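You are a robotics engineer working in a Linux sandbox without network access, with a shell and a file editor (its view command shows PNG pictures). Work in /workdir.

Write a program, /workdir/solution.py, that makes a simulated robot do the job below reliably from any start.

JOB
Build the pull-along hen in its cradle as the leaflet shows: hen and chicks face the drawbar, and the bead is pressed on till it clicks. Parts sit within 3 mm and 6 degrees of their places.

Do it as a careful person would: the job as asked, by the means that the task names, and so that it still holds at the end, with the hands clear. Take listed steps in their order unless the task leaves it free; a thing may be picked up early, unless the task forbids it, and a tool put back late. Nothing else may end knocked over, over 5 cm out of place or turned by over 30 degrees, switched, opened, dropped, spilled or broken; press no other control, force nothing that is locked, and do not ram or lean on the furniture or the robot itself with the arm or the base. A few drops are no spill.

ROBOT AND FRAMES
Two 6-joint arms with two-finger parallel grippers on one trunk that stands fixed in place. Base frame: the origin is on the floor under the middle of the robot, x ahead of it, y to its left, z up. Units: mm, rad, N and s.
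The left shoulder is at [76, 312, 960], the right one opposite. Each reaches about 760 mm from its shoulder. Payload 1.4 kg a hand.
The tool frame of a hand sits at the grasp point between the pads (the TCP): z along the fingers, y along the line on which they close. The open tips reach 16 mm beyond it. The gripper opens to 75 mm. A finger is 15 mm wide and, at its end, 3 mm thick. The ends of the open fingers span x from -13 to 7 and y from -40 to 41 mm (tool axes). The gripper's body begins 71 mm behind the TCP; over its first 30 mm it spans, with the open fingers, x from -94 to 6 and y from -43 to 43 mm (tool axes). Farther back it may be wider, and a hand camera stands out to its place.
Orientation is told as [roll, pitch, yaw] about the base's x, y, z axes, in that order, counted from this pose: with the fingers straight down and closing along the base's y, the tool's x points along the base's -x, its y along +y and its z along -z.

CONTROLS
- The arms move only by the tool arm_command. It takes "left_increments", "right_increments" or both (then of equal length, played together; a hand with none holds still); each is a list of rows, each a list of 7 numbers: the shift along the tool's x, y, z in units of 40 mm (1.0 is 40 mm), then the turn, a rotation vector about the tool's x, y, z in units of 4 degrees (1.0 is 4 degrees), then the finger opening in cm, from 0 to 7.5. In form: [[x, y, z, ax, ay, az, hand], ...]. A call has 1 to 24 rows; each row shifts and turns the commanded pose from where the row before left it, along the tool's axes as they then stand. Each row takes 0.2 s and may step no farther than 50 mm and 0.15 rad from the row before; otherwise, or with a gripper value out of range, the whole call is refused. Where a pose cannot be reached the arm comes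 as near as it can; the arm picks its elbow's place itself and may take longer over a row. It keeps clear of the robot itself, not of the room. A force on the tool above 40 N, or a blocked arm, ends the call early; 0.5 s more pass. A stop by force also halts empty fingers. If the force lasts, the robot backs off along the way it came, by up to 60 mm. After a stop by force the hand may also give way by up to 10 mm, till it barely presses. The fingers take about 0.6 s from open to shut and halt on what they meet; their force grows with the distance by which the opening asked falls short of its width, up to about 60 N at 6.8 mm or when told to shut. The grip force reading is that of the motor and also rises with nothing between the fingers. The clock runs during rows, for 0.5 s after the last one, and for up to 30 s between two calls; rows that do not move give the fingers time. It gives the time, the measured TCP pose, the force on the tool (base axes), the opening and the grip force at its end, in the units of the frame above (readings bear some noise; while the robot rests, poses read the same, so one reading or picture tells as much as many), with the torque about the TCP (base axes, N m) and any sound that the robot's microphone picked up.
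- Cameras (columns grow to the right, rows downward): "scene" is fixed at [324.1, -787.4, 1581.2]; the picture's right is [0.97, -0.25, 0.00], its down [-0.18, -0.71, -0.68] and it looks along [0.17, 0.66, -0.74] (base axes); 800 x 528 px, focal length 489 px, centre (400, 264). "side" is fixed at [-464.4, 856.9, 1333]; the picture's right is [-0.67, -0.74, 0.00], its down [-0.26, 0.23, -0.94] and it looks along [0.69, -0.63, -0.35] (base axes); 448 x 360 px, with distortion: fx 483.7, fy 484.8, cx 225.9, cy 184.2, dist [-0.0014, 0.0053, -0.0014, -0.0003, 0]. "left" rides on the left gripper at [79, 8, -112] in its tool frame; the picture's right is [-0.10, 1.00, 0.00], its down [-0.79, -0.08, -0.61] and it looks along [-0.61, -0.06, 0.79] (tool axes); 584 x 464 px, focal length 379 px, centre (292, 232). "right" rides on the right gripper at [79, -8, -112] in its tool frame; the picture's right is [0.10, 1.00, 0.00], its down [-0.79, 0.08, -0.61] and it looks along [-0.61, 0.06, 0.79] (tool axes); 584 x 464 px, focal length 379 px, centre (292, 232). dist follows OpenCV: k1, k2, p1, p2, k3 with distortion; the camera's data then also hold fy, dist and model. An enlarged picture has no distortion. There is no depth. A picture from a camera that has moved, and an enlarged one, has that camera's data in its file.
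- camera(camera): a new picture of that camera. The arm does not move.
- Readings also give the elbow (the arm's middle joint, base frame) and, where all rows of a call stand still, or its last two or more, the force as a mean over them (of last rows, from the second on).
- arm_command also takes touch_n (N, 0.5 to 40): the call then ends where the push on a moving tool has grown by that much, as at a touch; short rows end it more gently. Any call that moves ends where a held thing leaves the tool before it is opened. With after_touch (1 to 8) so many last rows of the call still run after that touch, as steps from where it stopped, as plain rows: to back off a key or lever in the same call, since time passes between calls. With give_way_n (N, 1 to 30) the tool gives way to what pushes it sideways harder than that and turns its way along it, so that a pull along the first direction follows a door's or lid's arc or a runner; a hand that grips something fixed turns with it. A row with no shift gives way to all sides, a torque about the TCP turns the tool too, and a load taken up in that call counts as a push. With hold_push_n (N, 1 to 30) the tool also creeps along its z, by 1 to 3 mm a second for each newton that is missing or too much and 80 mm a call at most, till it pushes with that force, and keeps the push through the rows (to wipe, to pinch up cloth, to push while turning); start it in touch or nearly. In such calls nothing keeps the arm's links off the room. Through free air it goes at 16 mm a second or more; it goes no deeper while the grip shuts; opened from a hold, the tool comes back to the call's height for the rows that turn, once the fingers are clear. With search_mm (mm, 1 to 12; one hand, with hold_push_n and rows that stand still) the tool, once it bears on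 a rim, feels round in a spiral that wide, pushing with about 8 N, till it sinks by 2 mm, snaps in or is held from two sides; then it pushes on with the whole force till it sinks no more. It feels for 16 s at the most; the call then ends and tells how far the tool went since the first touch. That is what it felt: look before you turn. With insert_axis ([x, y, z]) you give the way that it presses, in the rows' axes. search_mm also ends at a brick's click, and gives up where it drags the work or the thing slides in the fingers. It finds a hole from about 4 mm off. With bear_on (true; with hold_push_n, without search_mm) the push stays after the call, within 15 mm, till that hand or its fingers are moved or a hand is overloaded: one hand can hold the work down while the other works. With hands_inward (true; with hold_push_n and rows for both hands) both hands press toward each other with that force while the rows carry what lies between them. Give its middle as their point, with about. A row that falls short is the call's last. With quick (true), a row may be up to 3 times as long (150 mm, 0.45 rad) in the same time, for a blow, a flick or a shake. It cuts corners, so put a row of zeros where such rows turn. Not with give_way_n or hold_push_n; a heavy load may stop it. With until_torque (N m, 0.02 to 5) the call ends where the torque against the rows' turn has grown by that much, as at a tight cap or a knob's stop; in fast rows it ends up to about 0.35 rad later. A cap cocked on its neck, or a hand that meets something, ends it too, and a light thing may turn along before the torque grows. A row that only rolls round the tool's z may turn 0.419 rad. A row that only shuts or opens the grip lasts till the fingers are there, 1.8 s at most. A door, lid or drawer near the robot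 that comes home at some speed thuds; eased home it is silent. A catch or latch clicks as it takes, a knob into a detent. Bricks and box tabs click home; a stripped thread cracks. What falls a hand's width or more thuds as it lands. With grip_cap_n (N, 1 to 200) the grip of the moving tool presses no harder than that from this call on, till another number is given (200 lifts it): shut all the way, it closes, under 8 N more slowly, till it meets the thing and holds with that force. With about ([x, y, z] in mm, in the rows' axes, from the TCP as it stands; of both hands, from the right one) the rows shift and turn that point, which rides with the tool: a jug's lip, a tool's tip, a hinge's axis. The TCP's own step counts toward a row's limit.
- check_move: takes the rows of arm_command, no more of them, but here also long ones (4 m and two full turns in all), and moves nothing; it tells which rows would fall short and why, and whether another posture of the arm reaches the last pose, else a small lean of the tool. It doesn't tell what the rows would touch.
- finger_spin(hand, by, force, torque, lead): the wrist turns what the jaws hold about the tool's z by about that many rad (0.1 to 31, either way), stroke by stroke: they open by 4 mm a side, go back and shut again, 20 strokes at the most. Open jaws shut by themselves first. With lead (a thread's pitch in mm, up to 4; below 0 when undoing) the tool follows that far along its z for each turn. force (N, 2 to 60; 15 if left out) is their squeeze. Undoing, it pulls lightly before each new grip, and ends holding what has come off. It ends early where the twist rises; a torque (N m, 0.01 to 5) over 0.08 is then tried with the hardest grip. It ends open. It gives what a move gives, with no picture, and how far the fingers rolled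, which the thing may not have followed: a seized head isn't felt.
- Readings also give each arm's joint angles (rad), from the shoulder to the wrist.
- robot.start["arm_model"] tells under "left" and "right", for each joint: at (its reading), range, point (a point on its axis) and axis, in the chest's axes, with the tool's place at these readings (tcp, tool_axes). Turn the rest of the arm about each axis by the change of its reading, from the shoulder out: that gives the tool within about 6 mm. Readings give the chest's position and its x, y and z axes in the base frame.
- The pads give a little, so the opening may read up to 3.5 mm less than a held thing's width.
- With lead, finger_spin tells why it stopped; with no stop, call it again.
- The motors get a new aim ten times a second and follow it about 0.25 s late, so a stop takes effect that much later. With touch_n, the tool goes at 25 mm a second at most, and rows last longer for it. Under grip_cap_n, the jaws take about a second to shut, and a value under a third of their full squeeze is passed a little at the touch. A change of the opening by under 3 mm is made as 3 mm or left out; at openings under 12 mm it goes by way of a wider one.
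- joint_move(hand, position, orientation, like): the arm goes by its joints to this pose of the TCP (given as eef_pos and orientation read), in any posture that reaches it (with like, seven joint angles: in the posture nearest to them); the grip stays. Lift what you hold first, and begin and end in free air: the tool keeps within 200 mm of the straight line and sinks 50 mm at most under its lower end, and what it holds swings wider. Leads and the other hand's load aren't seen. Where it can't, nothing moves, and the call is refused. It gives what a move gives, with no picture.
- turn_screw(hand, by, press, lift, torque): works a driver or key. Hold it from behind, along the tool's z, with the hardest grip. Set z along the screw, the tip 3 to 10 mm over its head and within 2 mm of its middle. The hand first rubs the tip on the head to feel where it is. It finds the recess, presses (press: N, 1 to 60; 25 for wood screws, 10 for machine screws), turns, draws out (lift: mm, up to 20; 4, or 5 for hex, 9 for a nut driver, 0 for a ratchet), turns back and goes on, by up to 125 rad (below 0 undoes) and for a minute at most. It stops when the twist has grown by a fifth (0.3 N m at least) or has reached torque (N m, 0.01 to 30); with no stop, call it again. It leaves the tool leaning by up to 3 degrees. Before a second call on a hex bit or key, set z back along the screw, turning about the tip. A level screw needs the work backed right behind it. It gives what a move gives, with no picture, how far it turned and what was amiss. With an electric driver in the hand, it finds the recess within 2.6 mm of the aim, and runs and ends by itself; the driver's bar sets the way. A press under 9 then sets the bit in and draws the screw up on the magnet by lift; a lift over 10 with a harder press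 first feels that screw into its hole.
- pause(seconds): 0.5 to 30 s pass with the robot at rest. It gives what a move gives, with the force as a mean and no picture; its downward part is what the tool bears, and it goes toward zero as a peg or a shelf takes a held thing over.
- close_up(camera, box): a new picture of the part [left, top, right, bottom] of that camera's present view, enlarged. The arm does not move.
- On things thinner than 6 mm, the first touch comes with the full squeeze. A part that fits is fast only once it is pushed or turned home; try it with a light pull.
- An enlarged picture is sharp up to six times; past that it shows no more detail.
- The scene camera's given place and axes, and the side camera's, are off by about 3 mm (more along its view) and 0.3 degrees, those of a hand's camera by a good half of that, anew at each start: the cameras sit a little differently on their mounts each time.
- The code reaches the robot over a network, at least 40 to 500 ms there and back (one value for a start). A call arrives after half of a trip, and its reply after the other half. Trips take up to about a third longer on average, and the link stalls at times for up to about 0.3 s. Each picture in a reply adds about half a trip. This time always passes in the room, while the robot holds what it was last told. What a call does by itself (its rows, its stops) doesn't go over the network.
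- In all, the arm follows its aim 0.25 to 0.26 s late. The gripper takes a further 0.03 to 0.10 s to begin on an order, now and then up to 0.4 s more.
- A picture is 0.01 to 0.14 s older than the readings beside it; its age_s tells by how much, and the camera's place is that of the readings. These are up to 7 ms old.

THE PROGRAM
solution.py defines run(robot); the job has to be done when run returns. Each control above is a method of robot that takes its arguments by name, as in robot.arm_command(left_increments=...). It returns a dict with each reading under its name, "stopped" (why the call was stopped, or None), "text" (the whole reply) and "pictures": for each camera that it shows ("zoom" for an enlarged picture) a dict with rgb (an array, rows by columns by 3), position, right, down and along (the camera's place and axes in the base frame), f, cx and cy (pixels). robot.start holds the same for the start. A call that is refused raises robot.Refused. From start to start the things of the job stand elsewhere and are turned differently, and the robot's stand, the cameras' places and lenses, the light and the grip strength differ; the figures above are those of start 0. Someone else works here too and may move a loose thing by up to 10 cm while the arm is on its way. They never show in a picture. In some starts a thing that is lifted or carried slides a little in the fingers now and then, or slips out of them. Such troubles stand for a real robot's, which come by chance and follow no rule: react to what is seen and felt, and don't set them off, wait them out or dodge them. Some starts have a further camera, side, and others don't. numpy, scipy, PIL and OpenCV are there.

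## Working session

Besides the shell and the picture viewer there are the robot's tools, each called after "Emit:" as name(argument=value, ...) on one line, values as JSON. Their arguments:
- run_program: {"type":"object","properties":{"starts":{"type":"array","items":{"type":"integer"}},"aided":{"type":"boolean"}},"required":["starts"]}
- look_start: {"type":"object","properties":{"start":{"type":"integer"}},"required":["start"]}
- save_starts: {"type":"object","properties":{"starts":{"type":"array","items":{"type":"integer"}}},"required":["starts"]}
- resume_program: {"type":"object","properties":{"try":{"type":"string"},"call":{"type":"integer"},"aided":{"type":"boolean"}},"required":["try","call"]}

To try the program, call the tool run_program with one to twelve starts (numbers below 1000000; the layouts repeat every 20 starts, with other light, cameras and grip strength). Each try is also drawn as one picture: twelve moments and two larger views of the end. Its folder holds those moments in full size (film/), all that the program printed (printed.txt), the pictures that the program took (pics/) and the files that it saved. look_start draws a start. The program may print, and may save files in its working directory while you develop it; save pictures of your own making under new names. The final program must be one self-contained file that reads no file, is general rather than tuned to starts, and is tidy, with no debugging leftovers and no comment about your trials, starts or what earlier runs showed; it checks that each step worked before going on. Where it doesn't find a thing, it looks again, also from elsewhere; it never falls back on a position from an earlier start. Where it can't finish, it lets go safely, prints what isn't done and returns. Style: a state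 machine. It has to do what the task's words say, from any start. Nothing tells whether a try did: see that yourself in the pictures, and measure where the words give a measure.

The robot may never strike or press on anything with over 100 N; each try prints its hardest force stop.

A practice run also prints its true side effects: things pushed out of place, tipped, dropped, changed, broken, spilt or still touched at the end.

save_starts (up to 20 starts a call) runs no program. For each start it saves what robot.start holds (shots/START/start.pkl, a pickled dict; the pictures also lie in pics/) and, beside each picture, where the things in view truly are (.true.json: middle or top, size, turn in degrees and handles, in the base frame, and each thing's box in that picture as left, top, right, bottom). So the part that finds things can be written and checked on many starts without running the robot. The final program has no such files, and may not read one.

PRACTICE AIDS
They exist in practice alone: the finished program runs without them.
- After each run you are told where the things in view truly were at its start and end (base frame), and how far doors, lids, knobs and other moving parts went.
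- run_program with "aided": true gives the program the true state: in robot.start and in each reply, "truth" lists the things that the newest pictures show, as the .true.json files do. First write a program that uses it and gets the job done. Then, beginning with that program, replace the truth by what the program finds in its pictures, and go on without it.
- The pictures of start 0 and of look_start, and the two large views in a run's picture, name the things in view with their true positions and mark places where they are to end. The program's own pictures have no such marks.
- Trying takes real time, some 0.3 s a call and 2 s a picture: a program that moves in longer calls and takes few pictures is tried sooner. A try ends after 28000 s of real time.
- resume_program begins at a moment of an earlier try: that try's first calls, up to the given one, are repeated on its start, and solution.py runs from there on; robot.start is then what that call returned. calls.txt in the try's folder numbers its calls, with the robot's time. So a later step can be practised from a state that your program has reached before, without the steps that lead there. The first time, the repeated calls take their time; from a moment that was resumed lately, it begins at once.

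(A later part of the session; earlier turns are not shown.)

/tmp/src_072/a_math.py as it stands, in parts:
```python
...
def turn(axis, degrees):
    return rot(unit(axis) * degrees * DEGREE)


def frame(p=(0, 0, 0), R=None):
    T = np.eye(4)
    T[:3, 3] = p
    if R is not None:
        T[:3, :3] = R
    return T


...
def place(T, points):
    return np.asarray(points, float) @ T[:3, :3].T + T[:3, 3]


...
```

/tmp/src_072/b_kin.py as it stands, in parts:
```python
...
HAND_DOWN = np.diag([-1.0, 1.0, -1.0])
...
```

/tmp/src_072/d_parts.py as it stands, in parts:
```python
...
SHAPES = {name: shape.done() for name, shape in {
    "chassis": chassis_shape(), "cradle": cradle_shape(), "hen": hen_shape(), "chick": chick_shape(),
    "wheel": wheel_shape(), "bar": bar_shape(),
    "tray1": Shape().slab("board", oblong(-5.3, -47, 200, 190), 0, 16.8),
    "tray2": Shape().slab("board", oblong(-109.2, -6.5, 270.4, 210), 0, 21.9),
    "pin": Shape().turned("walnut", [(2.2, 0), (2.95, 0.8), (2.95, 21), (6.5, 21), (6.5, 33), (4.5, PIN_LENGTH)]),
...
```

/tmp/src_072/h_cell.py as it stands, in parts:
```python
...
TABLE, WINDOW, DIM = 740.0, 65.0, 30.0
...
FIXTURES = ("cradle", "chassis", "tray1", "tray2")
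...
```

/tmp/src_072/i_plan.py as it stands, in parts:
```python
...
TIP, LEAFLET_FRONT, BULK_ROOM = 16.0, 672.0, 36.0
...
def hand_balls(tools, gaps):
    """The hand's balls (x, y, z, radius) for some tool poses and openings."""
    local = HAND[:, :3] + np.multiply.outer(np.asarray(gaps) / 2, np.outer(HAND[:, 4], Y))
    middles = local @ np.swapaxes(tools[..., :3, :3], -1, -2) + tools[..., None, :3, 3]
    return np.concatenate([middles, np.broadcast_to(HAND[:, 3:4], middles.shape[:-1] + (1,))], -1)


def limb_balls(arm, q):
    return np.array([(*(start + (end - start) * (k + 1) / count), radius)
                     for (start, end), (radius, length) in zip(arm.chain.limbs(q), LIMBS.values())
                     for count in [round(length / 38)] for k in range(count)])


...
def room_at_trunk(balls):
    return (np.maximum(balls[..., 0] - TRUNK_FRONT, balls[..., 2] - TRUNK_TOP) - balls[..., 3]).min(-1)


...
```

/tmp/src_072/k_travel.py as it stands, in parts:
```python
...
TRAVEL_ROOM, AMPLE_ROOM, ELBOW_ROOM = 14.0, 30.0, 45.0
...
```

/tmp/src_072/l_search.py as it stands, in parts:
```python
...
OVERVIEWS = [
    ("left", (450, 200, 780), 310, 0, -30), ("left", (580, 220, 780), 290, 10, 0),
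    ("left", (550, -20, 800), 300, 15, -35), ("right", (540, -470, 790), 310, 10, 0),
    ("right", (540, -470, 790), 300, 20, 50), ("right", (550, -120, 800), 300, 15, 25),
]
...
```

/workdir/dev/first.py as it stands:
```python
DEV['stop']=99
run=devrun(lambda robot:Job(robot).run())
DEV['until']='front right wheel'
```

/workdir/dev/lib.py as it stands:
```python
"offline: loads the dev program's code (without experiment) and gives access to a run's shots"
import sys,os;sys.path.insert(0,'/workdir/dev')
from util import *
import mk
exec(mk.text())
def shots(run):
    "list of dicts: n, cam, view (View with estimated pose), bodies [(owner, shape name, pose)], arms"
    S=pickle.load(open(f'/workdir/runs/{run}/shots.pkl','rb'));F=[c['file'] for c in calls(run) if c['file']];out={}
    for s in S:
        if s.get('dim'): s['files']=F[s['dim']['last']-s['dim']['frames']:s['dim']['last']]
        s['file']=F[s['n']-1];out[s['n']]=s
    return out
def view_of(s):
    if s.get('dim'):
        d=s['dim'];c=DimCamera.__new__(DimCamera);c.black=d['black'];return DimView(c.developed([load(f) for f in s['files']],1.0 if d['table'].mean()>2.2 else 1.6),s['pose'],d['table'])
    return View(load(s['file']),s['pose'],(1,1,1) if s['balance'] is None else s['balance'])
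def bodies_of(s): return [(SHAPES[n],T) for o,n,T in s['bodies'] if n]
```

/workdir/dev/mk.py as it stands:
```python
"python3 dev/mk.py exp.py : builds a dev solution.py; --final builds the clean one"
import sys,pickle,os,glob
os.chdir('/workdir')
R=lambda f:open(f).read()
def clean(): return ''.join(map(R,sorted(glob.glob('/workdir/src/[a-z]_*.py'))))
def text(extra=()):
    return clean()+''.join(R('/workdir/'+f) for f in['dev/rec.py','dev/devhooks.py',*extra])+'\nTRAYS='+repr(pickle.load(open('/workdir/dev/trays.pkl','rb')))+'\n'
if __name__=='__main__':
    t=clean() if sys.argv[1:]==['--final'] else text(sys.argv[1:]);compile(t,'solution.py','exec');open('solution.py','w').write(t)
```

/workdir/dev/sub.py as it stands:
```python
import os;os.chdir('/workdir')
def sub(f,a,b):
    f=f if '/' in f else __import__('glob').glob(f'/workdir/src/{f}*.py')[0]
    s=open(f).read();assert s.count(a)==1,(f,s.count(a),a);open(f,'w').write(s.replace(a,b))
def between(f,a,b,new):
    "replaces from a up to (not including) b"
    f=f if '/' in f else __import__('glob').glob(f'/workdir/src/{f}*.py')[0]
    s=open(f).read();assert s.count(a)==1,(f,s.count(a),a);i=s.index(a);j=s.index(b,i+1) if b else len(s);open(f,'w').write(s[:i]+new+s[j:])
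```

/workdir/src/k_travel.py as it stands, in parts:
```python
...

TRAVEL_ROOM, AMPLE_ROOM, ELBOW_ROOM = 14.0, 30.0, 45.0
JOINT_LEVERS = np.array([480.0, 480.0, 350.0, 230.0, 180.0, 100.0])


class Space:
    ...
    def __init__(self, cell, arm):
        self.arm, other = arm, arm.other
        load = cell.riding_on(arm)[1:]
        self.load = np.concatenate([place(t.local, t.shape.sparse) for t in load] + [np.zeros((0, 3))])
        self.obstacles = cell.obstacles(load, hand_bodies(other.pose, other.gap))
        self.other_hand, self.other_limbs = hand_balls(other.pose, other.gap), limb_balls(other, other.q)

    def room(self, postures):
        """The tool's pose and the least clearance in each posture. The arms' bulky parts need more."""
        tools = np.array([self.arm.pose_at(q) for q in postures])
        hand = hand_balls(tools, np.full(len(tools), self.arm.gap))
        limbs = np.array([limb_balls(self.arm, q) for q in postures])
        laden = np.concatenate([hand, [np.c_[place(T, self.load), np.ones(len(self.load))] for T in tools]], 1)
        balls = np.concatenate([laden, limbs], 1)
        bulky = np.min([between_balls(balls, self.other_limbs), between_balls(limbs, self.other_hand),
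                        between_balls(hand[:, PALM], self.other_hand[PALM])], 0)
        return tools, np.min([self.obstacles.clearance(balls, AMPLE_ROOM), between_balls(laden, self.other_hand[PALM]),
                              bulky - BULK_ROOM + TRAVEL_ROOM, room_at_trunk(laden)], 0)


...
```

```bash
cd /workdir/dev && python3 - <<'EOF'
from sub import *
sub('k_','''TRAVEL_ROOM, AMPLE_ROOM, ELBOW_ROOM = 14.0, 30.0, 45.0
''','''TRAVEL_ROOM, AMPLE_ROOM, ELBOW_ROOM = 14.0, 30.0, 45.0
ABOVE_ALL = TABLE + 130
''')
sub('k_','''        self.other_hand, self.other_limbs = hand_balls(other.pose, other.gap), limb_balls(other, other.q)
''','''        self.other_hand, self.other_limbs = hand_balls(other.pose, other.gap), limb_balls(other, other.q)
        self.floor = -np.inf if all(thing.known for thing in cell.things if thing.kind in FIXTURES) else ABOVE_ALL
''')
sub('k_','''                              bulky - BULK_ROOM + TRAVEL_ROOM, room_at_trunk(laden)], 0)''','''                              bulky - BULK_ROOM + TRAVEL_ROOM, room_at_trunk(laden),
                              (balls[..., 2] - balls[..., 3]).min(1) - self.floor], 0)''')
EOF
cd /workdir && dev/b first && cd dev && python3 - <<'EOF'
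from lib import *
for side, point, distance, pitch, yaw in OVERVIEWS:
    mount=frame([79,8 if side=='left' else -8,-112],np.column_stack([[-.1,1,0],[-.79,-.08,-.61],[-.61,-.06,.79]]))
    axes = turn(Z, yaw) @ turn(Y, -pitch) @ HAND_DOWN
    T=frame(point - axes @ place(mount, distance * Z), axes)
    b=hand_balls(T,75.)
    print(T[:3,3].round(),(b[:,2]-b[:,3]).min().round())
for k in SHAPES: print(k, SHAPES[k].points[:,2].min().round(),SHAPES[k].points[:,2].max().round(),end='; ')
EOF
cat /workdir/dev/devhooks.py | head -80
```

```text
[360. 264. 913.] 897.0
[463. 229. 878.] 861.0
[447.  64. 894.] 877.0
[ 408. -443.  902.] 885.0
[ 430. -561.  872.] 855.0
[ 419. -153.  894.] 877.0
chassis -22.0 20.0; cradle -57.0 -10.0; hen -16.0 122.0; chick -15.0 46.0; wheel -28.0 28.0; bar 0.0 10.0; tray1 0.0 17.0; tray2 0.0 22.0; pin 0.0 35.0; bead 0.0 21.0; wing -18.0 19.0; comb -11.0 23.0; teal -14.0 60.0; orange -14.0 57.0; blue -14.0 42.0; one finger -58.0 16.0; other finger -58.0 16.0; palm -101.0 -59.0; motor -205.0 -100.0; lens -124.0 -100.0; upper arm -46.0 310.0; elbow -46.0 106.0; forearm -40.0 285.0; wrist -44.0 118.0; wrist motor -36.0 84.0; 
import sys,pickle,time,os
np.set_printoptions(precision=2,suppress=True,linewidth=220)
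def overlay(view,bodies,s=1,which=None,gamma=.75):
    D=Drawing(view,bodies);im=cv2.resize((255*(np.clip(view.rgb/getattr(view,'cast',1)/np.maximum(view.rgb.max(2,keepdims=True)/255,1),0,255)/255)**gamma).astype(np.uint8),None,fx=s,fy=s,interpolation=cv2.INTER_CUBIC)
    for i in(which if which is not None else range(len(bodies))):
        e=D.edges(i,4,3000)
        for p,o in zip(e['pixel'],e['outline']): cv2.circle(im,tuple(np.round(((p+.5)*s-.5)*16).astype(int)),9,(255,0,255) if o else (0,255,255),-1,cv2.LINE_AA,4)
    return im
def six(v): return np.r_[v[:3],np.degrees(v[3:])]
DEV=dict(n=0,shots=[],save=True,tag='')
def nameof(n): return getattr(n,'kind',None) or getattr(n,'side',None) or getattr(n,'name','?')
_snap=Cell.snap
def _flush(cell):
    for (cam,view),n,tag,st in DEV.pop('last',[]):
        view.pose=cam.pose if st==[a.read.tobytes() for a in cell.arms.values()] else view.pose
        owners,bodies=cell.bodies(cam)
        DEV['shots'].append(dict(n=n,cam=cam.name,pose=view.pose,balance=cam.balance,tag=tag,dim=getattr(view,'dim',None),bodies=[(nameof(o),next((k for k,v in SHAPES.items() if v is s),None),T) for o,(s,T) in zip(owners,bodies)],
            arms={h:dict(pose=a.pose,read=a.read,gap=a.gap) for h,a in cell.arms.items()}))
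def snap(self,name,*zoom):
    shot=_snap(self,name,*zoom);DEV['n']+=1;DEV['cell']=self;shot[1].n=DEV['n']
    if isinstance(shot[1],DimView): shot[1].dim=dict(last=getattr(self.robot,'npic',0),frames=shot[0].frames,black=shot[0].black,table=TABLE_GREY/shot[1].steps)
    DEV.setdefault('last',[]).append((shot,DEV['n'],DEV['tag'],[a.read.tobytes() for a in self.arms.values()]));return shot
Cell.snap=snap
_send=Arm._send
def send(self,rows,**kw):
    if 'cell' in DEV: _flush(DEV['cell'])
    _send(self,rows,**kw)
    tx=self.robot.log[-1][2]['text']
    for l in tx.split('\n'):
        if any(w in l.lower() for w in('sound','click','thud','heard','short','reach')): print('    SAID',l[:200])
Arm._send=send
_fit=Cell.fit
def fit(self,shot,node,*a,**k):
    t=time.process_time();f=_fit(self,shot,node,*a,**k)
    if f.expected>=15: print(f"    #{getattr(shot[1],'n',0)} {shot[0].name} {nameof(node)} exp {f.expected} cnt {f.count} sup {f.support:.2f} sure {f.sureness:.2f} det {f.detail:.2f} d",six(offset(f.start,f.pose)),'sd',six(np.sqrt(np.diag(np.linalg.inv(f.information+f.prior))))[:3],'wide' if a else '')
    return f
Cell.fit=fit
def devrun(body):
    def run(robot):
        out=sys.stdout;sys.stdout=open('log.txt','w',buffering=1);robot=Recorder(robot)
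        try: body(robot)
        except BaseException:
            import traceback;traceback.print_exc(file=sys.stdout);print(traceback.format_exc()[-600:],file=out)
        finally:
            if 'cell' in DEV: _flush(DEV['cell'])
            robot.save();pickle.dump(DEV['shots'],open('shots.pkl','wb'));sys.stdout=out
    return run
def truth_frames(robot):
    d={}
    tr=robot.start['truth'];tr=tr['things'] if isinstance(tr,dict) else tr
    for x in tr: d.setdefault(x['name'],[]).append(x)
    return d
def populate(cell,G):
    flat=on_table
    cell.chassis=cell.add('chassis',cell.add('cradle',None,frame([550.2,-100.1,796.7]),flat(.5,.2)),np.eye(4),spread([.7,.7,.05],[.02,.02,.15]))
    cell.trays={n:cell.add(n,None,np.array(g),flat(.7,.4)) for n,g in zip(TRAY_LAYOUT,G)};cell.parts={}
    for n,tray in cell.trays.items():
        for kind,at,depth in TRAY_LAYOUT[n]:
            s=Seat('tray',kind,tray,at,Z,depth);s.part=cell.add(kind,tray,s.local,spread(.5,1.5));s.part.seat=s;cell.parts.setdefault(kind,[]).append(s.part)
    cell.parts['bar']=[cell.add('bar',None,np.array(G[2]),flat(1,1))]
    cell.parts['bead']=[cell.add('bead',None,frame([*G[3],740]),flat(6,.01))]
def ori(pitch=0,yaw=0,lean=0):
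    return turn(Z,yaw)@turn(Y,-pitch)@turn(X,lean)@HAND_DOWN
def jgo(a,goal,**kw):
    q1,room=a.solve(goal)
    if room<0: print('   OUT OF REACH',room)
    n=int(np.ceil(max(np.abs(q1-a.q).max()/.1,1)))
    a.drive([a.chain.tool(a.q+(q1-a.q)*k/n) for k in range(1,n+1)],pace=40)
class _CP(pickle.Pickler):
    def persistent_id(self,o):
        if isinstance(o,Recorder): return 'robot'
        if isinstance(o,Shape): return 'shape:'+next(k for k,v in SHAPES.items() if v is o)
        if isinstance(o,type) and globals().get(o.__name__) is o: return 'class:'+o.__name__
        if isinstance(o,View): return 'view:'+repr((o.f,o.centre.tolist(),o.width,o.height))
def checkpoint(job,name):
    robot=job.cell.robot;n=DEV.get('base',0)+len(robot.log)-1
    os.makedirs('ck',exist_ok=True);_CP(open(f'ck/{n}.pkl','wb')).dump(job);print('CHECKPOINT',n,name)
def restore(robot,run,n):
    class U(pickle.Unpickler):
```

```bash
cd /workdir && sed -i 's/^ABOVE_ALL = TABLE + 130/ABOVE_ALL = TABLE + 120/' src/k_travel.py; for r in runs/071_start16[0-3] runs/072_*; do echo $r $(wc -l < $r/calls.txt) $(grep -c "camera\|close_up" $r/calls.txt) $(tail -1 $r/calls.txt | cut -c1-80); done; ls -la --time-style=full-iso runs/072_start101 | head
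```

```text
runs/071_start160 1082 379 1082 1517.6 s arm_command
runs/071_start161 787 248 787 1296.6 s arm_command
runs/071_start162 1246 440 1246 1604.2 s arm_command
runs/071_start163 1187 416 1187 1615.4 s arm_command
runs/072_start101 3454 3304 3454 1693.2 s close_up
runs/072_start112 3715 3684 3715 1808.5 s arm_command
runs/072_start152 1697 1668 1697 480.6 s arm_command
runs/072_start158 3376 3347 3376 511.5 s arm_command
runs/072_start21 4594 4550 4594 1193.6 s arm_command
runs/072_start25 445 348 445 482.6 s arm_command
runs/072_start33 2878 2835 2878 699.9 s arm_command
runs/072_start66 1925 1884 1925 422.0 s arm_command
total 6232
drwxr-xr-x   4 agent agent    4096 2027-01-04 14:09:43.965977316 +0000 .
drwxr-xr-x 208 agent agent   12288 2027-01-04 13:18:12.969864342 +0000 ..
-rw-r--r--   1 agent agent 2117888 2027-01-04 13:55:31.717946167 +0000 calls.pkl
-rw-r--r--   1 agent agent   75399 1970-01-01 00:00:00.000000000 +0000 calls.txt
drwxr-xr-x   2 agent agent    4096 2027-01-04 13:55:29.613946090 +0000 ck
drwxr-xr-x   2 agent agent    4096 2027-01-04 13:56:00.705947226 +0000 film
-rw-r--r--   1 agent agent  589761 1970-01-01 00:00:00.000000000 +0000 film.png
-rw-r--r--   1 agent agent  131165 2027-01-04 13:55:31.633946164 +0000 log.txt
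-rw-r--r--   1 agent agent       0 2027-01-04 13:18:13.084259916 +0000 printed.txt
```

```bash
cd /workdir && sed -i "s/DEV\['stop'\]=99/DEV['stop']=2/" dev/first.py && grep -n "stop'\|until'" -B2 -A4 dev/devhooks.py | head -60; dev/b first
```

```text
(no output)
```

```bash
cd /workdir && grep -n "stop'\|until'" -B3 -A6 dev/*.py | grep -v "^dev/t[0-9]" | cut -c1-260 | head -60; cat dev/b
```

```text
dev/_res.py:1:DEV['stop']=1
dev/_res.py-2-def body(robot):
dev/_res.py-3-    job=restore(robot,'066_start159',1252);job.setbacks.clear()
dev/_res.py:4:    DEV['stop']=4;[setattr(x,'clicked',False) for s in job.seats for x in [s]+([s.perch] if s.kind in PERCHES else [])]
dev/_res.py-5-    job.run(State.CHOOSE)
dev/_res.py-6-run=devrun(body)
--
dev/_x.py:1:DEV['stop']=3;DEV['until']='front left linchpin'
dev/_x.py-2-def body(robot):
dev/_x.py-3-    job=restore(robot,'053_start36',401);job.setbacks.clear()
dev/_x.py-4-    p0=Arm.press
dev/_x.py-5-    def p(self,T,force,point=(0,0,0),**k):
dev/_x.py-6-        p0(self,T,force,point,**k)
dev/_x.py-7-        if self.gap<3 and np.linalg.norm(force) not in (26,3): job.cell.fit(job.cell.snap(self.side,place(self.pose,point),22),job.part)
--
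dev/base.py-12-            m=self.move;print('   ->',self.seat.name,m.arm.side,f'cost {m.cost:.1f}',('put '+m.seat.name+('' if m.seat is m.seat.whole else ' PERCH')+' '+str(six(offset(np.eye(4),m.pose)))) if m.grip is None else f'grip w {m.width:.1f} dir {(sel
dev/base.py-13-        if name=='grasp': print('   in hand',six(offset(self.move.grip,inv(self.part.local))),'gap',round(self.move.arm.gap,1),'width',round(self.move.width,1))
dev/base.py-14-        if name=='survey': print('   found',[(t.kind,t.pose[:3,3].round(1).tolist(),round(yaw_of(t.pose),1)) if t.found else t.kind+' MISSING' for t in self.cell.things if t.parent is None])
dev/base.py:15:        if DEV.get('until') and name=='choose' and self.seat and self.seat.name==DEV['until']: return State.DONE
dev/base.py:16:        if DEV.get('stop') and name=='recover' and sum(self.setbacks.values())>=DEV['stop']: return State.DONE
dev/base.py-17-        return r
dev/base.py-18-    setattr(Job,name,g)
dev/base.py-19-for s in State:
dev/base.py-20-    if hasattr(Job,s.name.lower()): traced(s.name.lower())
dev/base.py-21-def err6(seat,pose):
dev/base.py-22-    rel=inv(seat.pose)@pose;return six(offset(np.eye(4),rel@inv(nearest_likeness(seat.kind,rel))))
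--
dev/drop.py-1-# practice only: the program lets go of parts in mid-air, to exercise its own recovery
dev/drop.py:2:DEV['stop']=0;DEV['dropped']=set();DEV['skipped']=[]
dev/drop.py-3-_send2=Arm._send
dev/drop.py-4-def send2(self,rows,**kw):
dev/drop.py-5-    job=DEV.get('job');part=job and job.held
dev/drop.py-6-    if part and part.holder is self and DEV['tag'].split()[0] in('approach','reach') and len(rows)>=6 and job.seat not in DEV['dropped']:
dev/drop.py-7-        rng=DEV['rng'];DEV['dropped'].add(job.seat)
dev/drop.py-8-        if rng.random()<DEV['odds'].get(part.kind,DEV['odds']['*']):
--
dev/exp8.py-1-def ramp(job,name,forces,top=.7,hold=0):
dev/exp8.py-2-    print('#####',name);f=job.fitting=bring(job,name);a=f.arm;cell=job.cell;a.heard=''
dev/exp8.py:3:    print('  stop',f.stop)
dev/exp8.py-4-    travel(cell,a,f.aim(f.seat.depth+6))
dev/exp8.py-5-    if hold: p=hold_down(cell,a.other,hold,[f.aim(f.seat.depth+6),f.aim(f.stop)]);print('  HOLD',p[:3,3],p[:3,2],a.other.pose[:3,3]-p[:3,3])
dev/exp8.py-6-    see(f,(a.side,'scene'))
dev/exp8.py-7-    a.settle(f.aim(f.seat.depth+3),place(f.part.local,f.tip),within=.6,tries=3);see(f,(a.side,))
dev/exp8.py-8-    a.settle(f.aim(f.seat.depth+2),place(f.part.local,f.tip),within=.6,tries=3);print('  before',six(f.seat.error(f.part.pose)))
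dev/exp8.py-9-    checkpoint(job,name+' hover')
--
dev/fake.py-55-        return _c(self)
dev/fake.py-56-    Job.plain_check=Job.__dict__.get('plain_check',Job.check);Job.check=check
dev/fake.py-57-if __name__=="__main__":
dev/fake.py:58:  FROM=os.environ.get('FROM');DEV['until']=os.environ.get('UNTIL');DEV['stop']=int(os.environ.get('STOP',0))
dev/fake.py-59-  for st in sys.argv[1:]:
dev/fake.py-60-    f=Fake(int(st)%20);JOB=Job(Recorder(f));t=time.time()
dev/fake.py-61-    if int(st)>=20: noisy(JOB,int(st))
dev/fake.py-62-    if FROM: skip(JOB,FROM)
dev/fake.py-63-    JOB.run(State.CHOOSE if FROM else State.SURVEY);print('START',st,'rows',f.rows,'calls',f.calls,'cpu',round(time.time()-t),'setbacks',sum(JOB.setbacks.values()),flush=True)
--
dev/first.py:1:DEV['stop']=2
dev/first.py-2-run=devrun(lambda robot:Job(robot).run())
dev/first.py:3:DEV['until']='front right wheel'
--
#!/bin/sh
cd /workdir && python3 dev/mk.py dev/base.py dev/$1.py
```

Emit:
run_program(starts=[21,33,66,101,112,152,155,158,171,25])

```text
start 21: the program ran to its end; ended at 355 s after 847 calls; force stops 0; side effects: none; picture: runs/073_start21/film.png
truly, at the start (base frame, mm): red wheel middle [579.0, 276.0, 773.0], turned -85.0 degrees; walnut linchpin middle [502.0, 295.0, 763.0], turned -85.0 degrees; red wheel middle [586.0, 182.0, 773.0], turned -85.0 degrees; walnut linchpin middle [506.0, 247.0, 763.0], turned -85.0 degrees; red wheel middle [649.0, 281.0, 773.0], turned -85.0 degrees; walnut linchpin middle [510.0, 199.0, 763.0], turned -85.0 degrees; red wheel middle [656.0, 188.0, 773.0], turned -85.0 degrees; walnut linchpin middle [514.0, 151.0, 763.0], turned -85.0 degrees; walnut drawbar middle [379.0, 311.0, 745.0], turned -60.0 degrees; wooden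 hen middle [657.0, -399.0, 816.0], turned -88.0 degrees; walnut wing middle [507.0, -401.0, 764.0], turned -88.0 degrees; walnut wing middle [510.0, -477.0, 764.0], turned -88.0 degrees; red comb middle [505.0, -335.0, 768.0], turned -88.0 degrees; teal tail feather middle [579.0, -327.0, 786.0], turned -88.0 degrees; orange tail feather middle [582.0, -400.0, 784.0], turned -88.0 degrees; blue tail feather middle [584.0, -474.0, 776.0], turned -88.0 degrees
truly, at the end (base frame, mm): red wheel middle [509.0, -208.0, 785.0], turned -91.0 degrees; walnut linchpin middle [502.0, 295.0, 763.0], turned -85.0 degrees; red wheel middle [592.0, -207.0, 785.0], turned -90.0 degrees; walnut linchpin middle [506.0, 247.0, 763.0], turned -85.0 degrees; red wheel middle [649.0, 281.0, 773.0], turned -85.0 degrees; walnut linchpin middle [510.0, 199.0, 763.0], turned -85.0 degrees; red wheel middle [656.0, 188.0, 773.0], turned -85.0 degrees; walnut linchpin middle [514.0, 151.0, 763.0], turned -85.0 degrees; walnut drawbar middle [379.0, 311.0, 745.0], turned -60.0 degrees; wooden hen middle [657.0, -399.0, 816.0], turned -88.0 degrees; walnut wing middle [507.0, -401.0, 764.0], turned -88.0 degrees; walnut wing middle [510.0, -477.0, 764.0], turned -88.0 degrees; red comb middle [505.0, -335.0, 768.0], turned -88.0 degrees; teal tail feather middle [579.0, -327.0, 786.0], turned -88.0 degrees; orange tail feather middle [582.0, -400.0, 784.0], turned -88.0 degrees; blue tail feather middle [584.0, -474.0, 776.0], turned -88.0 degrees

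start 33: the program ran to its end; ended at 336 s after 817 calls; force stops 0; side effects: none; picture: runs/073_start33/film.png
truly, at the start (base frame, mm): red wheel middle [600.0, 257.0, 773.0], turned -83.0 degrees; walnut linchpin middle [522.0, 273.0, 763.0], turned -83.0 degrees; red wheel middle [611.0, 164.0, 773.0], turned -83.0 degrees; walnut linchpin middle [528.0, 225.0, 763.0], turned -83.0 degrees; red wheel middle [669.0, 266.0, 773.0], turned -83.0 degrees; walnut linchpin middle [534.0, 177.0, 763.0], turned -83.0 degrees; red wheel middle [681.0, 173.0, 773.0], turned -83.0 degrees; walnut linchpin middle [540.0, 130.0, 763.0], turned -83.0 degrees; walnut drawbar middle [418.0, 251.0, 745.0], turned -98.0 degrees; wooden hen middle [635.0, -426.0, 816.0], turned -78.0 degrees; walnut wing middle [488.0, -454.0, 764.0], turned -78.0 degrees; walnut wing middle [504.0, -529.0, 764.0], turned -78.0 degrees; red comb middle [474.0, -390.0, 768.0], turned -78.0 degrees; teal tail feather middle [546.0, -368.0, 786.0], turned -78.0 degrees; orange tail feather middle [562.0, -440.0, 784.0], turned -78.0 degrees; blue tail feather middle [577.0, -512.0, 776.0], turned -78.0 degrees
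truly, at the end (base frame, mm): red wheel middle [509.0, -208.0, 785.0], turned -90.0 degrees; walnut linchpin middle [522.0, 273.0, 763.0], turned -83.0 degrees; red wheel middle [592.0, -208.0, 785.0], turned -90.0 degrees; walnut linchpin middle [528.0, 225.0, 763.0], turned -83.0 degrees; red wheel middle [669.0, 266.0, 773.0], turned -83.0 degrees; walnut linchpin middle [534.0, 177.0, 763.0], turned -83.0 degrees; red wheel middle [681.0, 173.0, 773.0], turned -83.0 degrees; walnut linchpin middle [540.0, 130.0, 763.0], turned -83.0 degrees; walnut drawbar middle [418.0, 251.0, 745.0], turned -98.0 degrees; wooden hen middle [635.0, -426.0, 816.0], turned -78.0 degrees; walnut wing middle [488.0, -454.0, 764.0], turned -78.0 degrees; walnut wing middle [504.0, -529.0, 764.0], turned -78.0 degrees; red comb middle [474.0, -390.0, 768.0], turned -78.0 degrees; teal tail feather middle [546.0, -368.0, 786.0], turned -78.0 degrees; orange tail feather middle [562.0, -440.0, 784.0], turned -78.0 degrees; blue tail feather middle [577.0, -512.0, 776.0], turned -78.0 degrees

start 66: the program ran to its end; ended at 489 s after 1048 calls; force stops 0; side effects: none; picture: runs/073_start66/film.png
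truly, at the start (base frame, mm): red wheel middle [561.0, 314.0, 773.0], turned -72.0 degrees; walnut linchpin middle [482.0, 315.0, 763.0], turned -72.0 degrees; red wheel middle [590.0, 225.0, 773.0], turned -72.0 degrees; walnut linchpin middle [497.0, 270.0, 763.0], turned -72.0 degrees; red wheel middle [628.0, 335.0, 773.0], turned -72.0 degrees; walnut linchpin middle [511.0, 224.0, 763.0], turned -72.0 degrees; red wheel middle [656.0, 246.0, 773.0], turned -72.0 degrees; walnut linchpin middle [526.0, 178.0, 763.0], turned -72.0 degrees; walnut drawbar middle [374.0, 319.0, 745.0], turned -94.0 degrees; wooden hen middle [712.0, -474.0, 816.0], turned -89.0 degrees; walnut wing middle [562.0, -474.0, 764.0], turned -89.0 degrees; walnut wing middle [564.0, -550.0, 764.0], turned -89.0 degrees; red comb middle [561.0, -408.0, 768.0], turned -89.0 degrees; teal tail feather middle [636.0, -401.0, 786.0], turned -89.0 degrees; orange tail feather middle [637.0, -474.0, 784.0], turned -89.0 degrees; blue tail feather middle [639.0, -548.0, 776.0], turned -89.0 degrees
truly, at the end (base frame, mm): red wheel middle [509.0, -208.0, 785.0], turned -90.0 degrees; walnut linchpin middle [482.0, 315.0, 763.0], turned -72.0 degrees; red wheel middle [592.0, -207.0, 785.0], turned -90.0 degrees; walnut linchpin middle [497.0, 270.0, 763.0], turned -72.0 degrees; red wheel middle [628.0, 335.0, 773.0], turned -72.0 degrees; walnut linchpin middle [511.0, 224.0, 763.0], turned -72.0 degrees; red wheel middle [656.0, 246.0, 773.0], turned -72.0 degrees; walnut linchpin middle [526.0, 178.0, 763.0], turned -72.0 degrees; walnut drawbar middle [374.0, 319.0, 745.0], turned -94.0 degrees; wooden hen middle [712.0, -474.0, 816.0], turned -89.0 degrees; walnut wing middle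 [562.0, -474.0, 764.0], turned -89.0 degrees; walnut wing middle [564.0, -550.0, 764.0], turned -89.0 degrees; red comb middle [561.0, -408.0, 768.0], turned -89.0 degrees; teal tail feather middle [636.0, -401.0, 786.0], turned -89.0 degrees; orange tail feather middle [637.0, -474.0, 784.0], turned -89.0 degrees; blue tail feather middle [639.0, -548.0, 776.0], turned -89.0 degrees

start 101: the program ran to its end; ended at 295 s after 410 calls; force stops 0; side effects: none; picture: runs/073_start101/film.png
truly, at the start (base frame, mm): red wheel middle [579.0, 276.0, 773.0], turned -85.0 degrees; walnut linchpin middle [502.0, 295.0, 763.0], turned -85.0 degrees; red wheel middle [586.0, 182.0, 773.0], turned -85.0 degrees; walnut linchpin middle [506.0, 247.0, 763.0], turned -85.0 degrees; red wheel middle [649.0, 281.0, 773.0], turned -85.0 degrees; walnut linchpin middle [510.0, 199.0, 763.0], turned -85.0 degrees; red wheel middle [656.0, 188.0, 773.0], turned -85.0 degrees; walnut linchpin middle [514.0, 151.0, 763.0], turned -85.0 degrees; walnut drawbar middle [379.0, 311.0, 745.0], turned -60.0 degrees; wooden hen middle [657.0, -399.0, 816.0], turned -88.0 degrees; walnut wing middle [507.0, -401.0, 764.0], turned -88.0 degrees; walnut wing middle [510.0, -477.0, 764.0], turned -88.0 degrees; red comb middle [505.0, -335.0, 768.0], turned -88.0 degrees; teal tail feather middle [580.0, -327.0, 786.0], turned -88.0 degrees; orange tail feather middle [582.0, -400.0, 784.0], turned -88.0 degrees; blue tail feather middle [585.0, -474.0, 776.0], turned -88.0 degrees
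truly, at the end (base frame, mm): red wheel middle [509.0, -208.0, 785.0], turned -90.0 degrees; walnut linchpin middle [502.0, 295.0, 763.0], turned -85.0 degrees; red wheel middle [592.0, -207.0, 785.0], turned -90.0 degrees; walnut linchpin middle [506.0, 247.0, 763.0], turned -85.0 degrees; red wheel middle [649.0, 281.0, 773.0], turned -85.0 degrees; walnut linchpin middle [510.0, 199.0, 763.0], turned -85.0 degrees; red wheel middle [656.0, 188.0, 773.0], turned -85.0 degrees; walnut linchpin middle [514.0, 151.0, 763.0], turned -85.0 degrees; walnut drawbar middle [379.0, 311.0, 745.0], turned -60.0 degrees; wooden hen middle [657.0, -399.0, 816.0], turned -88.0 degrees; walnut wing middle [507.0, -401.0, 764.0], turned -88.0 degrees; walnut wing middle [510.0, -477.0, 764.0], turned -88.0 degrees; red comb middle [505.0, -335.0, 768.0], turned -88.0 degrees; teal tail feather middle [580.0, -327.0, 786.0], turned -88.0 degrees; orange tail feather middle [582.0, -400.0, 784.0], turned -88.0 degrees; blue tail feather middle [585.0, -474.0, 776.0], turned -88.0 degrees

start 112: the program ran to its end; ended at 620 s after 1019 calls; force stops 0; side effects: none; picture: runs/073_start112/film.png
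truly, at the start (base frame, mm): red wheel middle [648.0, 319.0, 773.0], turned -104.0 degrees; walnut linchpin middle [581.0, 361.0, 763.0], turned -104.0 degrees; red wheel middle [626.0, 228.0, 773.0], turned -104.0 degrees; walnut linchpin middle [570.0, 314.0, 763.0], turned -104.0 degrees; red wheel middle [716.0, 302.0, 773.0], turned -104.0 degrees; walnut linchpin middle [558.0, 268.0, 763.0], turned -104.0 degrees; red wheel middle [694.0, 211.0, 773.0], turned -104.0 degrees; walnut linchpin middle [547.0, 221.0, 763.0], turned -104.0 degrees; walnut drawbar middle [469.0, 339.0, 745.0], turned -99.0 degrees; wooden hen middle [614.0, -511.0, 816.0], turned -115.0 degrees; walnut wing middle [479.0, -445.0, 764.0], turned -115.0 degrees; walnut wing middle [447.0, -513.0, 764.0], turned -115.0 degrees; red comb middle [507.0, -385.0, 768.0], turned -115.0 degrees; teal tail feather middle [577.0, -411.0, 786.0], turned -115.0 degrees; orange tail feather middle [546.0, -478.0, 784.0], turned -115.0 degrees; blue tail feather middle [515.0, -544.0, 776.0], turned -115.0 degrees
truly, at the end (base frame, mm): red wheel middle [510.0, -208.0, 785.0], turned -90.0 degrees; walnut linchpin middle [581.0, 361.0, 763.0], turned -104.0 degrees; red wheel middle [592.0, -207.0, 785.0], turned -90.0 degrees; walnut linchpin middle [570.0, 314.0, 763.0], turned -104.0 degrees; red wheel middle [716.0, 302.0, 773.0], turned -104.0 degrees; walnut linchpin middle [558.0, 268.0, 763.0], turned -104.0 degrees; red wheel middle [694.0, 211.0, 773.0], turned -104.0 degrees; walnut linchpin middle [547.0, 221.0, 763.0], turned -104.0 degrees; walnut drawbar middle [469.0, 339.0, 745.0], turned -99.0 degrees; wooden hen middle [614.0, -511.0, 816.0], turned -115.0 degrees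; walnut wing middle [479.0, -445.0, 764.0], turned -115.0 degrees; walnut wing middle [447.0, -513.0, 764.0], turned -115.0 degrees; red comb middle [507.0, -385.0, 768.0], turned -115.0 degrees; teal tail feather middle [577.0, -411.0, 786.0], turned -115.0 degrees; orange tail feather middle [546.0, -478.0, 784.0], turned -115.0 degrees; blue tail feather middle [515.0, -544.0, 776.0], turned -115.0 degrees

start 152: the program ran to its end; ended at 372 s after 634 calls; force stops 0; side effects: none; picture: runs/073_start152/film.png
truly, at the start (base frame, mm): red wheel middle [648.0, 319.0, 773.0], turned -104.0 degrees; walnut linchpin middle [581.0, 361.0, 763.0], turned -104.0 degrees; red wheel middle [626.0, 228.0, 773.0], turned -104.0 degrees; walnut linchpin middle [570.0, 314.0, 763.0], turned -104.0 degrees; red wheel middle [716.0, 302.0, 773.0], turned -104.0 degrees; walnut linchpin middle [558.0, 268.0, 763.0], turned -104.0 degrees; red wheel middle [694.0, 211.0, 773.0], turned -104.0 degrees; walnut linchpin middle [547.0, 221.0, 763.0], turned -104.0 degrees; walnut drawbar middle [469.0, 339.0, 745.0], turned -99.0 degrees; wooden hen middle [614.0, -511.0, 816.0], turned -115.0 degrees; walnut wing middle [479.0, -445.0, 764.0], turned -115.0 degrees; walnut wing middle [447.0, -513.0, 764.0], turned -115.0 degrees; red comb middle [507.0, -385.0, 768.0], turned -115.0 degrees; teal tail feather middle [577.0, -411.0, 786.0], turned -115.0 degrees; orange tail feather middle [546.0, -478.0, 784.0], turned -115.0 degrees; blue tail feather middle [515.0, -544.0, 776.0], turned -115.0 degrees
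truly, at the end (base frame, mm): red wheel middle [512.0, 256.0, 773.0], turned -105.0 degrees; walnut linchpin middle [445.0, 299.0, 764.0], turned -105.0 degrees; red wheel middle [489.0, 165.0, 773.0], turned -105.0 degrees; walnut linchpin middle [433.0, 253.0, 764.0], turned -105.0 degrees; red wheel middle [579.0, 237.0, 773.0], turned -104.0 degrees; walnut linchpin middle [422.0, 206.0, 763.0], turned -105.0 degrees; red wheel middle [547.0, 142.0, 780.0], turned -107.0 degrees; walnut linchpin middle [409.0, 160.0, 764.0], turned -105.0 degrees; walnut drawbar middle [410.0, 339.0, 745.0], turned -115.0 degrees; wooden hen middle [614.0, -511.0, 816.0], turned -115.0 degrees; walnut wing middle [479.0, -445.0, 764.0], turned -115.0 degrees; walnut wing middle [447.0, -513.0, 764.0], turned -115.0 degrees; red comb middle [507.0, -385.0, 768.0], turned -115.0 degrees; teal tail feather middle [577.0, -411.0, 786.0], turned -115.0 degrees; orange tail feather middle [546.0, -478.0, 784.0], turned -115.0 degrees; blue tail feather middle [515.0, -544.0, 776.0], turned -115.0 degrees

start 155: the program ran to its end; ended at 887 s after 1898 calls; force stops 0; side effects: none; picture: runs/073_start155/film.png
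truly, at the start (base frame, mm): red wheel middle [574.0, 273.0, 773.0], turned -102.0 degrees; walnut linchpin middle [505.0, 313.0, 763.0], turned -102.0 degrees; red wheel middle [554.0, 181.0, 773.0], turned -102.0 degrees; walnut linchpin middle [495.0, 266.0, 763.0], turned -102.0 degrees; red wheel middle [642.0, 259.0, 773.0], turned -102.0 degrees; walnut linchpin middle [485.0, 219.0, 763.0], turned -102.0 degrees; red wheel middle [623.0, 167.0, 773.0], turned -102.0 degrees; walnut linchpin middle [475.0, 172.0, 763.0], turned -102.0 degrees; walnut drawbar middle [405.0, 300.0, 745.0], turned -88.0 degrees; wooden hen middle [717.0, -459.0, 816.0], turned -95.0 degrees; walnut wing middle [568.0, -442.0, 764.0], turned -95.0 degrees; walnut wing middle [561.0, -518.0, 764.0], turned -95.0 degrees; red comb middle [574.0, -376.0, 768.0], turned -95.0 degrees; teal tail feather middle [649.0, -377.0, 786.0], turned -95.0 degrees; orange tail feather middle [642.0, -450.0, 784.0], turned -95.0 degrees; blue tail feather middle [635.0, -524.0, 776.0], turned -95.0 degrees
truly, at the end (base frame, mm): red wheel middle [574.0, 273.0, 773.0], turned -102.0 degrees; walnut linchpin middle [505.0, 313.0, 763.0], turned -102.0 degrees; red wheel middle [508.0, -209.0, 785.0], turned -89.0 degrees; walnut linchpin middle [495.0, 266.0, 763.0], turned -102.0 degrees; red wheel middle [642.0, 259.0, 773.0], turned -102.0 degrees; walnut linchpin middle [485.0, 219.0, 763.0], turned -102.0 degrees; red wheel middle [592.0, -207.0, 785.0], turned -89.0 degrees; walnut linchpin middle [475.0, 173.0, 763.0], turned -102.0 degrees; walnut drawbar middle [405.0, 300.0, 745.0], turned -88.0 degrees; wooden hen middle [717.0, -459.0, 816.0], turned -95.0 degrees; walnut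 wing middle [568.0, -442.0, 764.0], turned -95.0 degrees; walnut wing middle [561.0, -518.0, 764.0], turned -95.0 degrees; red comb middle [574.0, -376.0, 768.0], turned -95.0 degrees; teal tail feather middle [649.0, -377.0, 786.0], turned -95.0 degrees; orange tail feather middle [642.0, -450.0, 784.0], turned -95.0 degrees; blue tail feather middle [635.0, -524.0, 776.0], turned -95.0 degrees

start 158: the program ran to its end; ended at 450 s after 1799 calls; force stops 0; side effects: none; picture: runs/073_start158/film.png
truly, at the start (base frame, mm): red wheel middle [597.0, 279.0, 773.0], turned -125.0 degrees; walnut linchpin middle [550.0, 343.0, 763.0], turned -125.0 degrees; red wheel middle [542.0, 203.0, 773.0], turned -125.0 degrees; walnut linchpin middle [523.0, 304.0, 763.0], turned -125.0 degrees; red wheel middle [654.0, 239.0, 773.0], turned -125.0 degrees; walnut linchpin middle [495.0, 265.0, 763.0], turned -125.0 degrees; red wheel middle [599.0, 162.0, 773.0], turned -125.0 degrees; walnut linchpin middle [467.0, 226.0, 763.0], turned -125.0 degrees; walnut drawbar middle [360.0, 282.0, 745.0], turned -85.0 degrees; wooden hen middle [659.0, -453.0, 816.0], turned -93.0 degrees; walnut wing middle [509.0, -442.0, 764.0], turned -93.0 degrees; walnut wing middle [505.0, -518.0, 764.0], turned -93.0 degrees; red comb middle [513.0, -376.0, 768.0], turned -93.0 degrees; teal tail feather middle [588.0, -374.0, 786.0], turned -93.0 degrees; orange tail feather middle [584.0, -447.0, 784.0], turned -93.0 degrees; blue tail feather middle [580.0, -521.0, 776.0], turned -93.0 degrees
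truly, at the end (base frame, mm): red wheel middle [597.0, 279.0, 773.0], turned -125.0 degrees; walnut linchpin middle [550.0, 343.0, 763.0], turned -125.0 degrees; red wheel middle [509.0, -208.0, 785.0], turned -91.0 degrees; walnut linchpin middle [523.0, 304.0, 763.0], turned -125.0 degrees; red wheel middle [654.0, 239.0, 773.0], turned -125.0 degrees; walnut linchpin middle [495.0, 265.0, 763.0], turned -125.0 degrees; red wheel middle [592.0, -208.0, 785.0], turned -90.0 degrees; walnut linchpin middle [467.0, 226.0, 763.0], turned -125.0 degrees; walnut drawbar middle [360.0, 282.0, 745.0], turned -85.0 degrees; wooden hen middle [659.0, -453.0, 816.0], turned -93.0 degrees; walnut wing middle [509.0, -442.0, 764.0], turned -93.0 degrees; walnut wing middle [505.0, -518.0, 764.0], turned -93.0 degrees; red comb middle [513.0, -376.0, 768.0], turned -93.0 degrees; teal tail feather middle [588.0, -374.0, 786.0], turned -93.0 degrees; orange tail feather middle [584.0, -447.0, 784.0], turned -93.0 degrees; blue tail feather middle [580.0, -521.0, 776.0], turned -93.0 degrees

start 171: the program ran to its end; ended at 382 s after 780 calls; force stops 0; side effects: none; picture: runs/073_start171/film.png
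truly, at the start (base frame, mm): red wheel middle [634.0, 327.0, 773.0], turned -97.0 degrees; walnut linchpin middle [563.0, 361.0, 763.0], turned -97.0 degrees; red wheel middle [623.0, 234.0, 773.0], turned -97.0 degrees; walnut linchpin middle [557.0, 313.0, 763.0], turned -97.0 degrees; red wheel middle [704.0, 318.0, 773.0], turned -97.0 degrees; walnut linchpin middle [551.0, 266.0, 763.0], turned -97.0 degrees; red wheel middle [692.0, 225.0, 773.0], turned -97.0 degrees; walnut linchpin middle [545.0, 218.0, 763.0], turned -97.0 degrees; walnut drawbar middle [474.0, 223.0, 745.0], turned -76.0 degrees; wooden hen middle [612.0, -488.0, 816.0], turned -100.0 degrees; walnut wing middle [465.0, -458.0, 764.0], turned -100.0 degrees; walnut wing middle [451.0, -533.0, 764.0], turned -100.0 degrees; red comb middle [477.0, -393.0, 768.0], turned -100.0 degrees; teal tail feather middle [552.0, -401.0, 786.0], turned -100.0 degrees; orange tail feather middle [539.0, -473.0, 784.0], turned -100.0 degrees; blue tail feather middle [525.0, -546.0, 776.0], turned -100.0 degrees
truly, at the end (base frame, mm): red wheel middle [510.0, -209.0, 785.0], turned -90.0 degrees; walnut linchpin middle [562.0, 361.0, 763.0], turned -97.0 degrees; red wheel middle [622.0, 234.0, 773.0], turned -97.0 degrees; walnut linchpin middle [556.0, 313.0, 763.0], turned -97.0 degrees; red wheel middle [703.0, 318.0, 773.0], turned -97.0 degrees; walnut linchpin middle [551.0, 265.0, 763.0], turned -97.0 degrees; red wheel middle [593.0, -208.0, 785.0], turned -89.0 degrees; walnut linchpin middle [545.0, 218.0, 763.0], turned -97.0 degrees; walnut drawbar middle [474.0, 223.0, 745.0], turned -76.0 degrees; wooden hen middle [612.0, -488.0, 816.0], turned -100.0 degrees; walnut wing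 middle [465.0, -458.0, 764.0], turned -100.0 degrees; walnut wing middle [451.0, -533.0, 764.0], turned -100.0 degrees; red comb middle [477.0, -393.0, 768.0], turned -100.0 degrees; teal tail feather middle [552.0, -401.0, 786.0], turned -100.0 degrees; orange tail feather middle [539.0, -473.0, 784.0], turned -100.0 degrees; blue tail feather middle [525.0, -546.0, 776.0], turned -100.0 degrees

start 25: the program ran to its end; ended at 486 s after 929 calls; force stops 0; side effects: none; picture: runs/073_start25/film.png
truly, at the start (base frame, mm): red wheel middle [612.0, 277.0, 773.0], turned -116.0 degrees; walnut linchpin middle [555.0, 332.0, 763.0], turned -116.0 degrees; red wheel middle [571.0, 192.0, 773.0], turned -116.0 degrees; walnut linchpin middle [534.0, 288.0, 763.0], turned -116.0 degrees; red wheel middle [675.0, 246.0, 773.0], turned -116.0 degrees; walnut linchpin middle [513.0, 245.0, 763.0], turned -116.0 degrees; red wheel middle [634.0, 161.0, 773.0], turned -116.0 degrees; walnut linchpin middle [493.0, 202.0, 763.0], turned -116.0 degrees; walnut drawbar middle [410.0, 244.0, 745.0], turned -79.0 degrees; wooden hen middle [658.0, -411.0, 816.0], turned -83.0 degrees; walnut wing middle [509.0, -425.0, 764.0], turned -83.0 degrees; walnut wing middle [517.0, -500.0, 764.0], turned -83.0 degrees; red comb middle [501.0, -359.0, 768.0], turned -83.0 degrees; teal tail feather middle [575.0, -345.0, 786.0], turned -83.0 degrees; orange tail feather middle [583.0, -418.0, 784.0], turned -83.0 degrees; blue tail feather middle [592.0, -491.0, 776.0], turned -83.0 degrees
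truly, at the end (base frame, mm): red wheel middle [509.0, -207.0, 785.0], turned -90.0 degrees; walnut linchpin middle [555.0, 332.0, 763.0], turned -116.0 degrees; red wheel middle [592.0, -208.0, 785.0], turned -90.0 degrees; walnut linchpin middle [534.0, 288.0, 763.0], turned -116.0 degrees; red wheel middle [675.0, 246.0, 773.0], turned -116.0 degrees; walnut linchpin middle [513.0, 245.0, 763.0], turned -116.0 degrees; red wheel middle [634.0, 161.0, 773.0], turned -116.0 degrees; walnut linchpin middle [493.0, 202.0, 763.0], turned -116.0 degrees; walnut drawbar middle [410.0, 244.0, 745.0], turned -79.0 degrees; wooden hen middle [658.0, -411.0, 816.0], turned -83.0 degrees; walnut wing middle [509.0, -425.0, 764.0], turned -83.0 degrees; walnut wing middle [517.0, -500.0, 764.0], turned -83.0 degrees; red comb middle [501.0, -359.0, 768.0], turned -83.0 degrees; teal tail feather middle [575.0, -345.0, 786.0], turned -83.0 degrees; orange tail feather middle [583.0, -418.0, 784.0], turned -83.0 degrees; blue tail feather middle [592.0, -491.0, 776.0], turned -83.0 degrees
```

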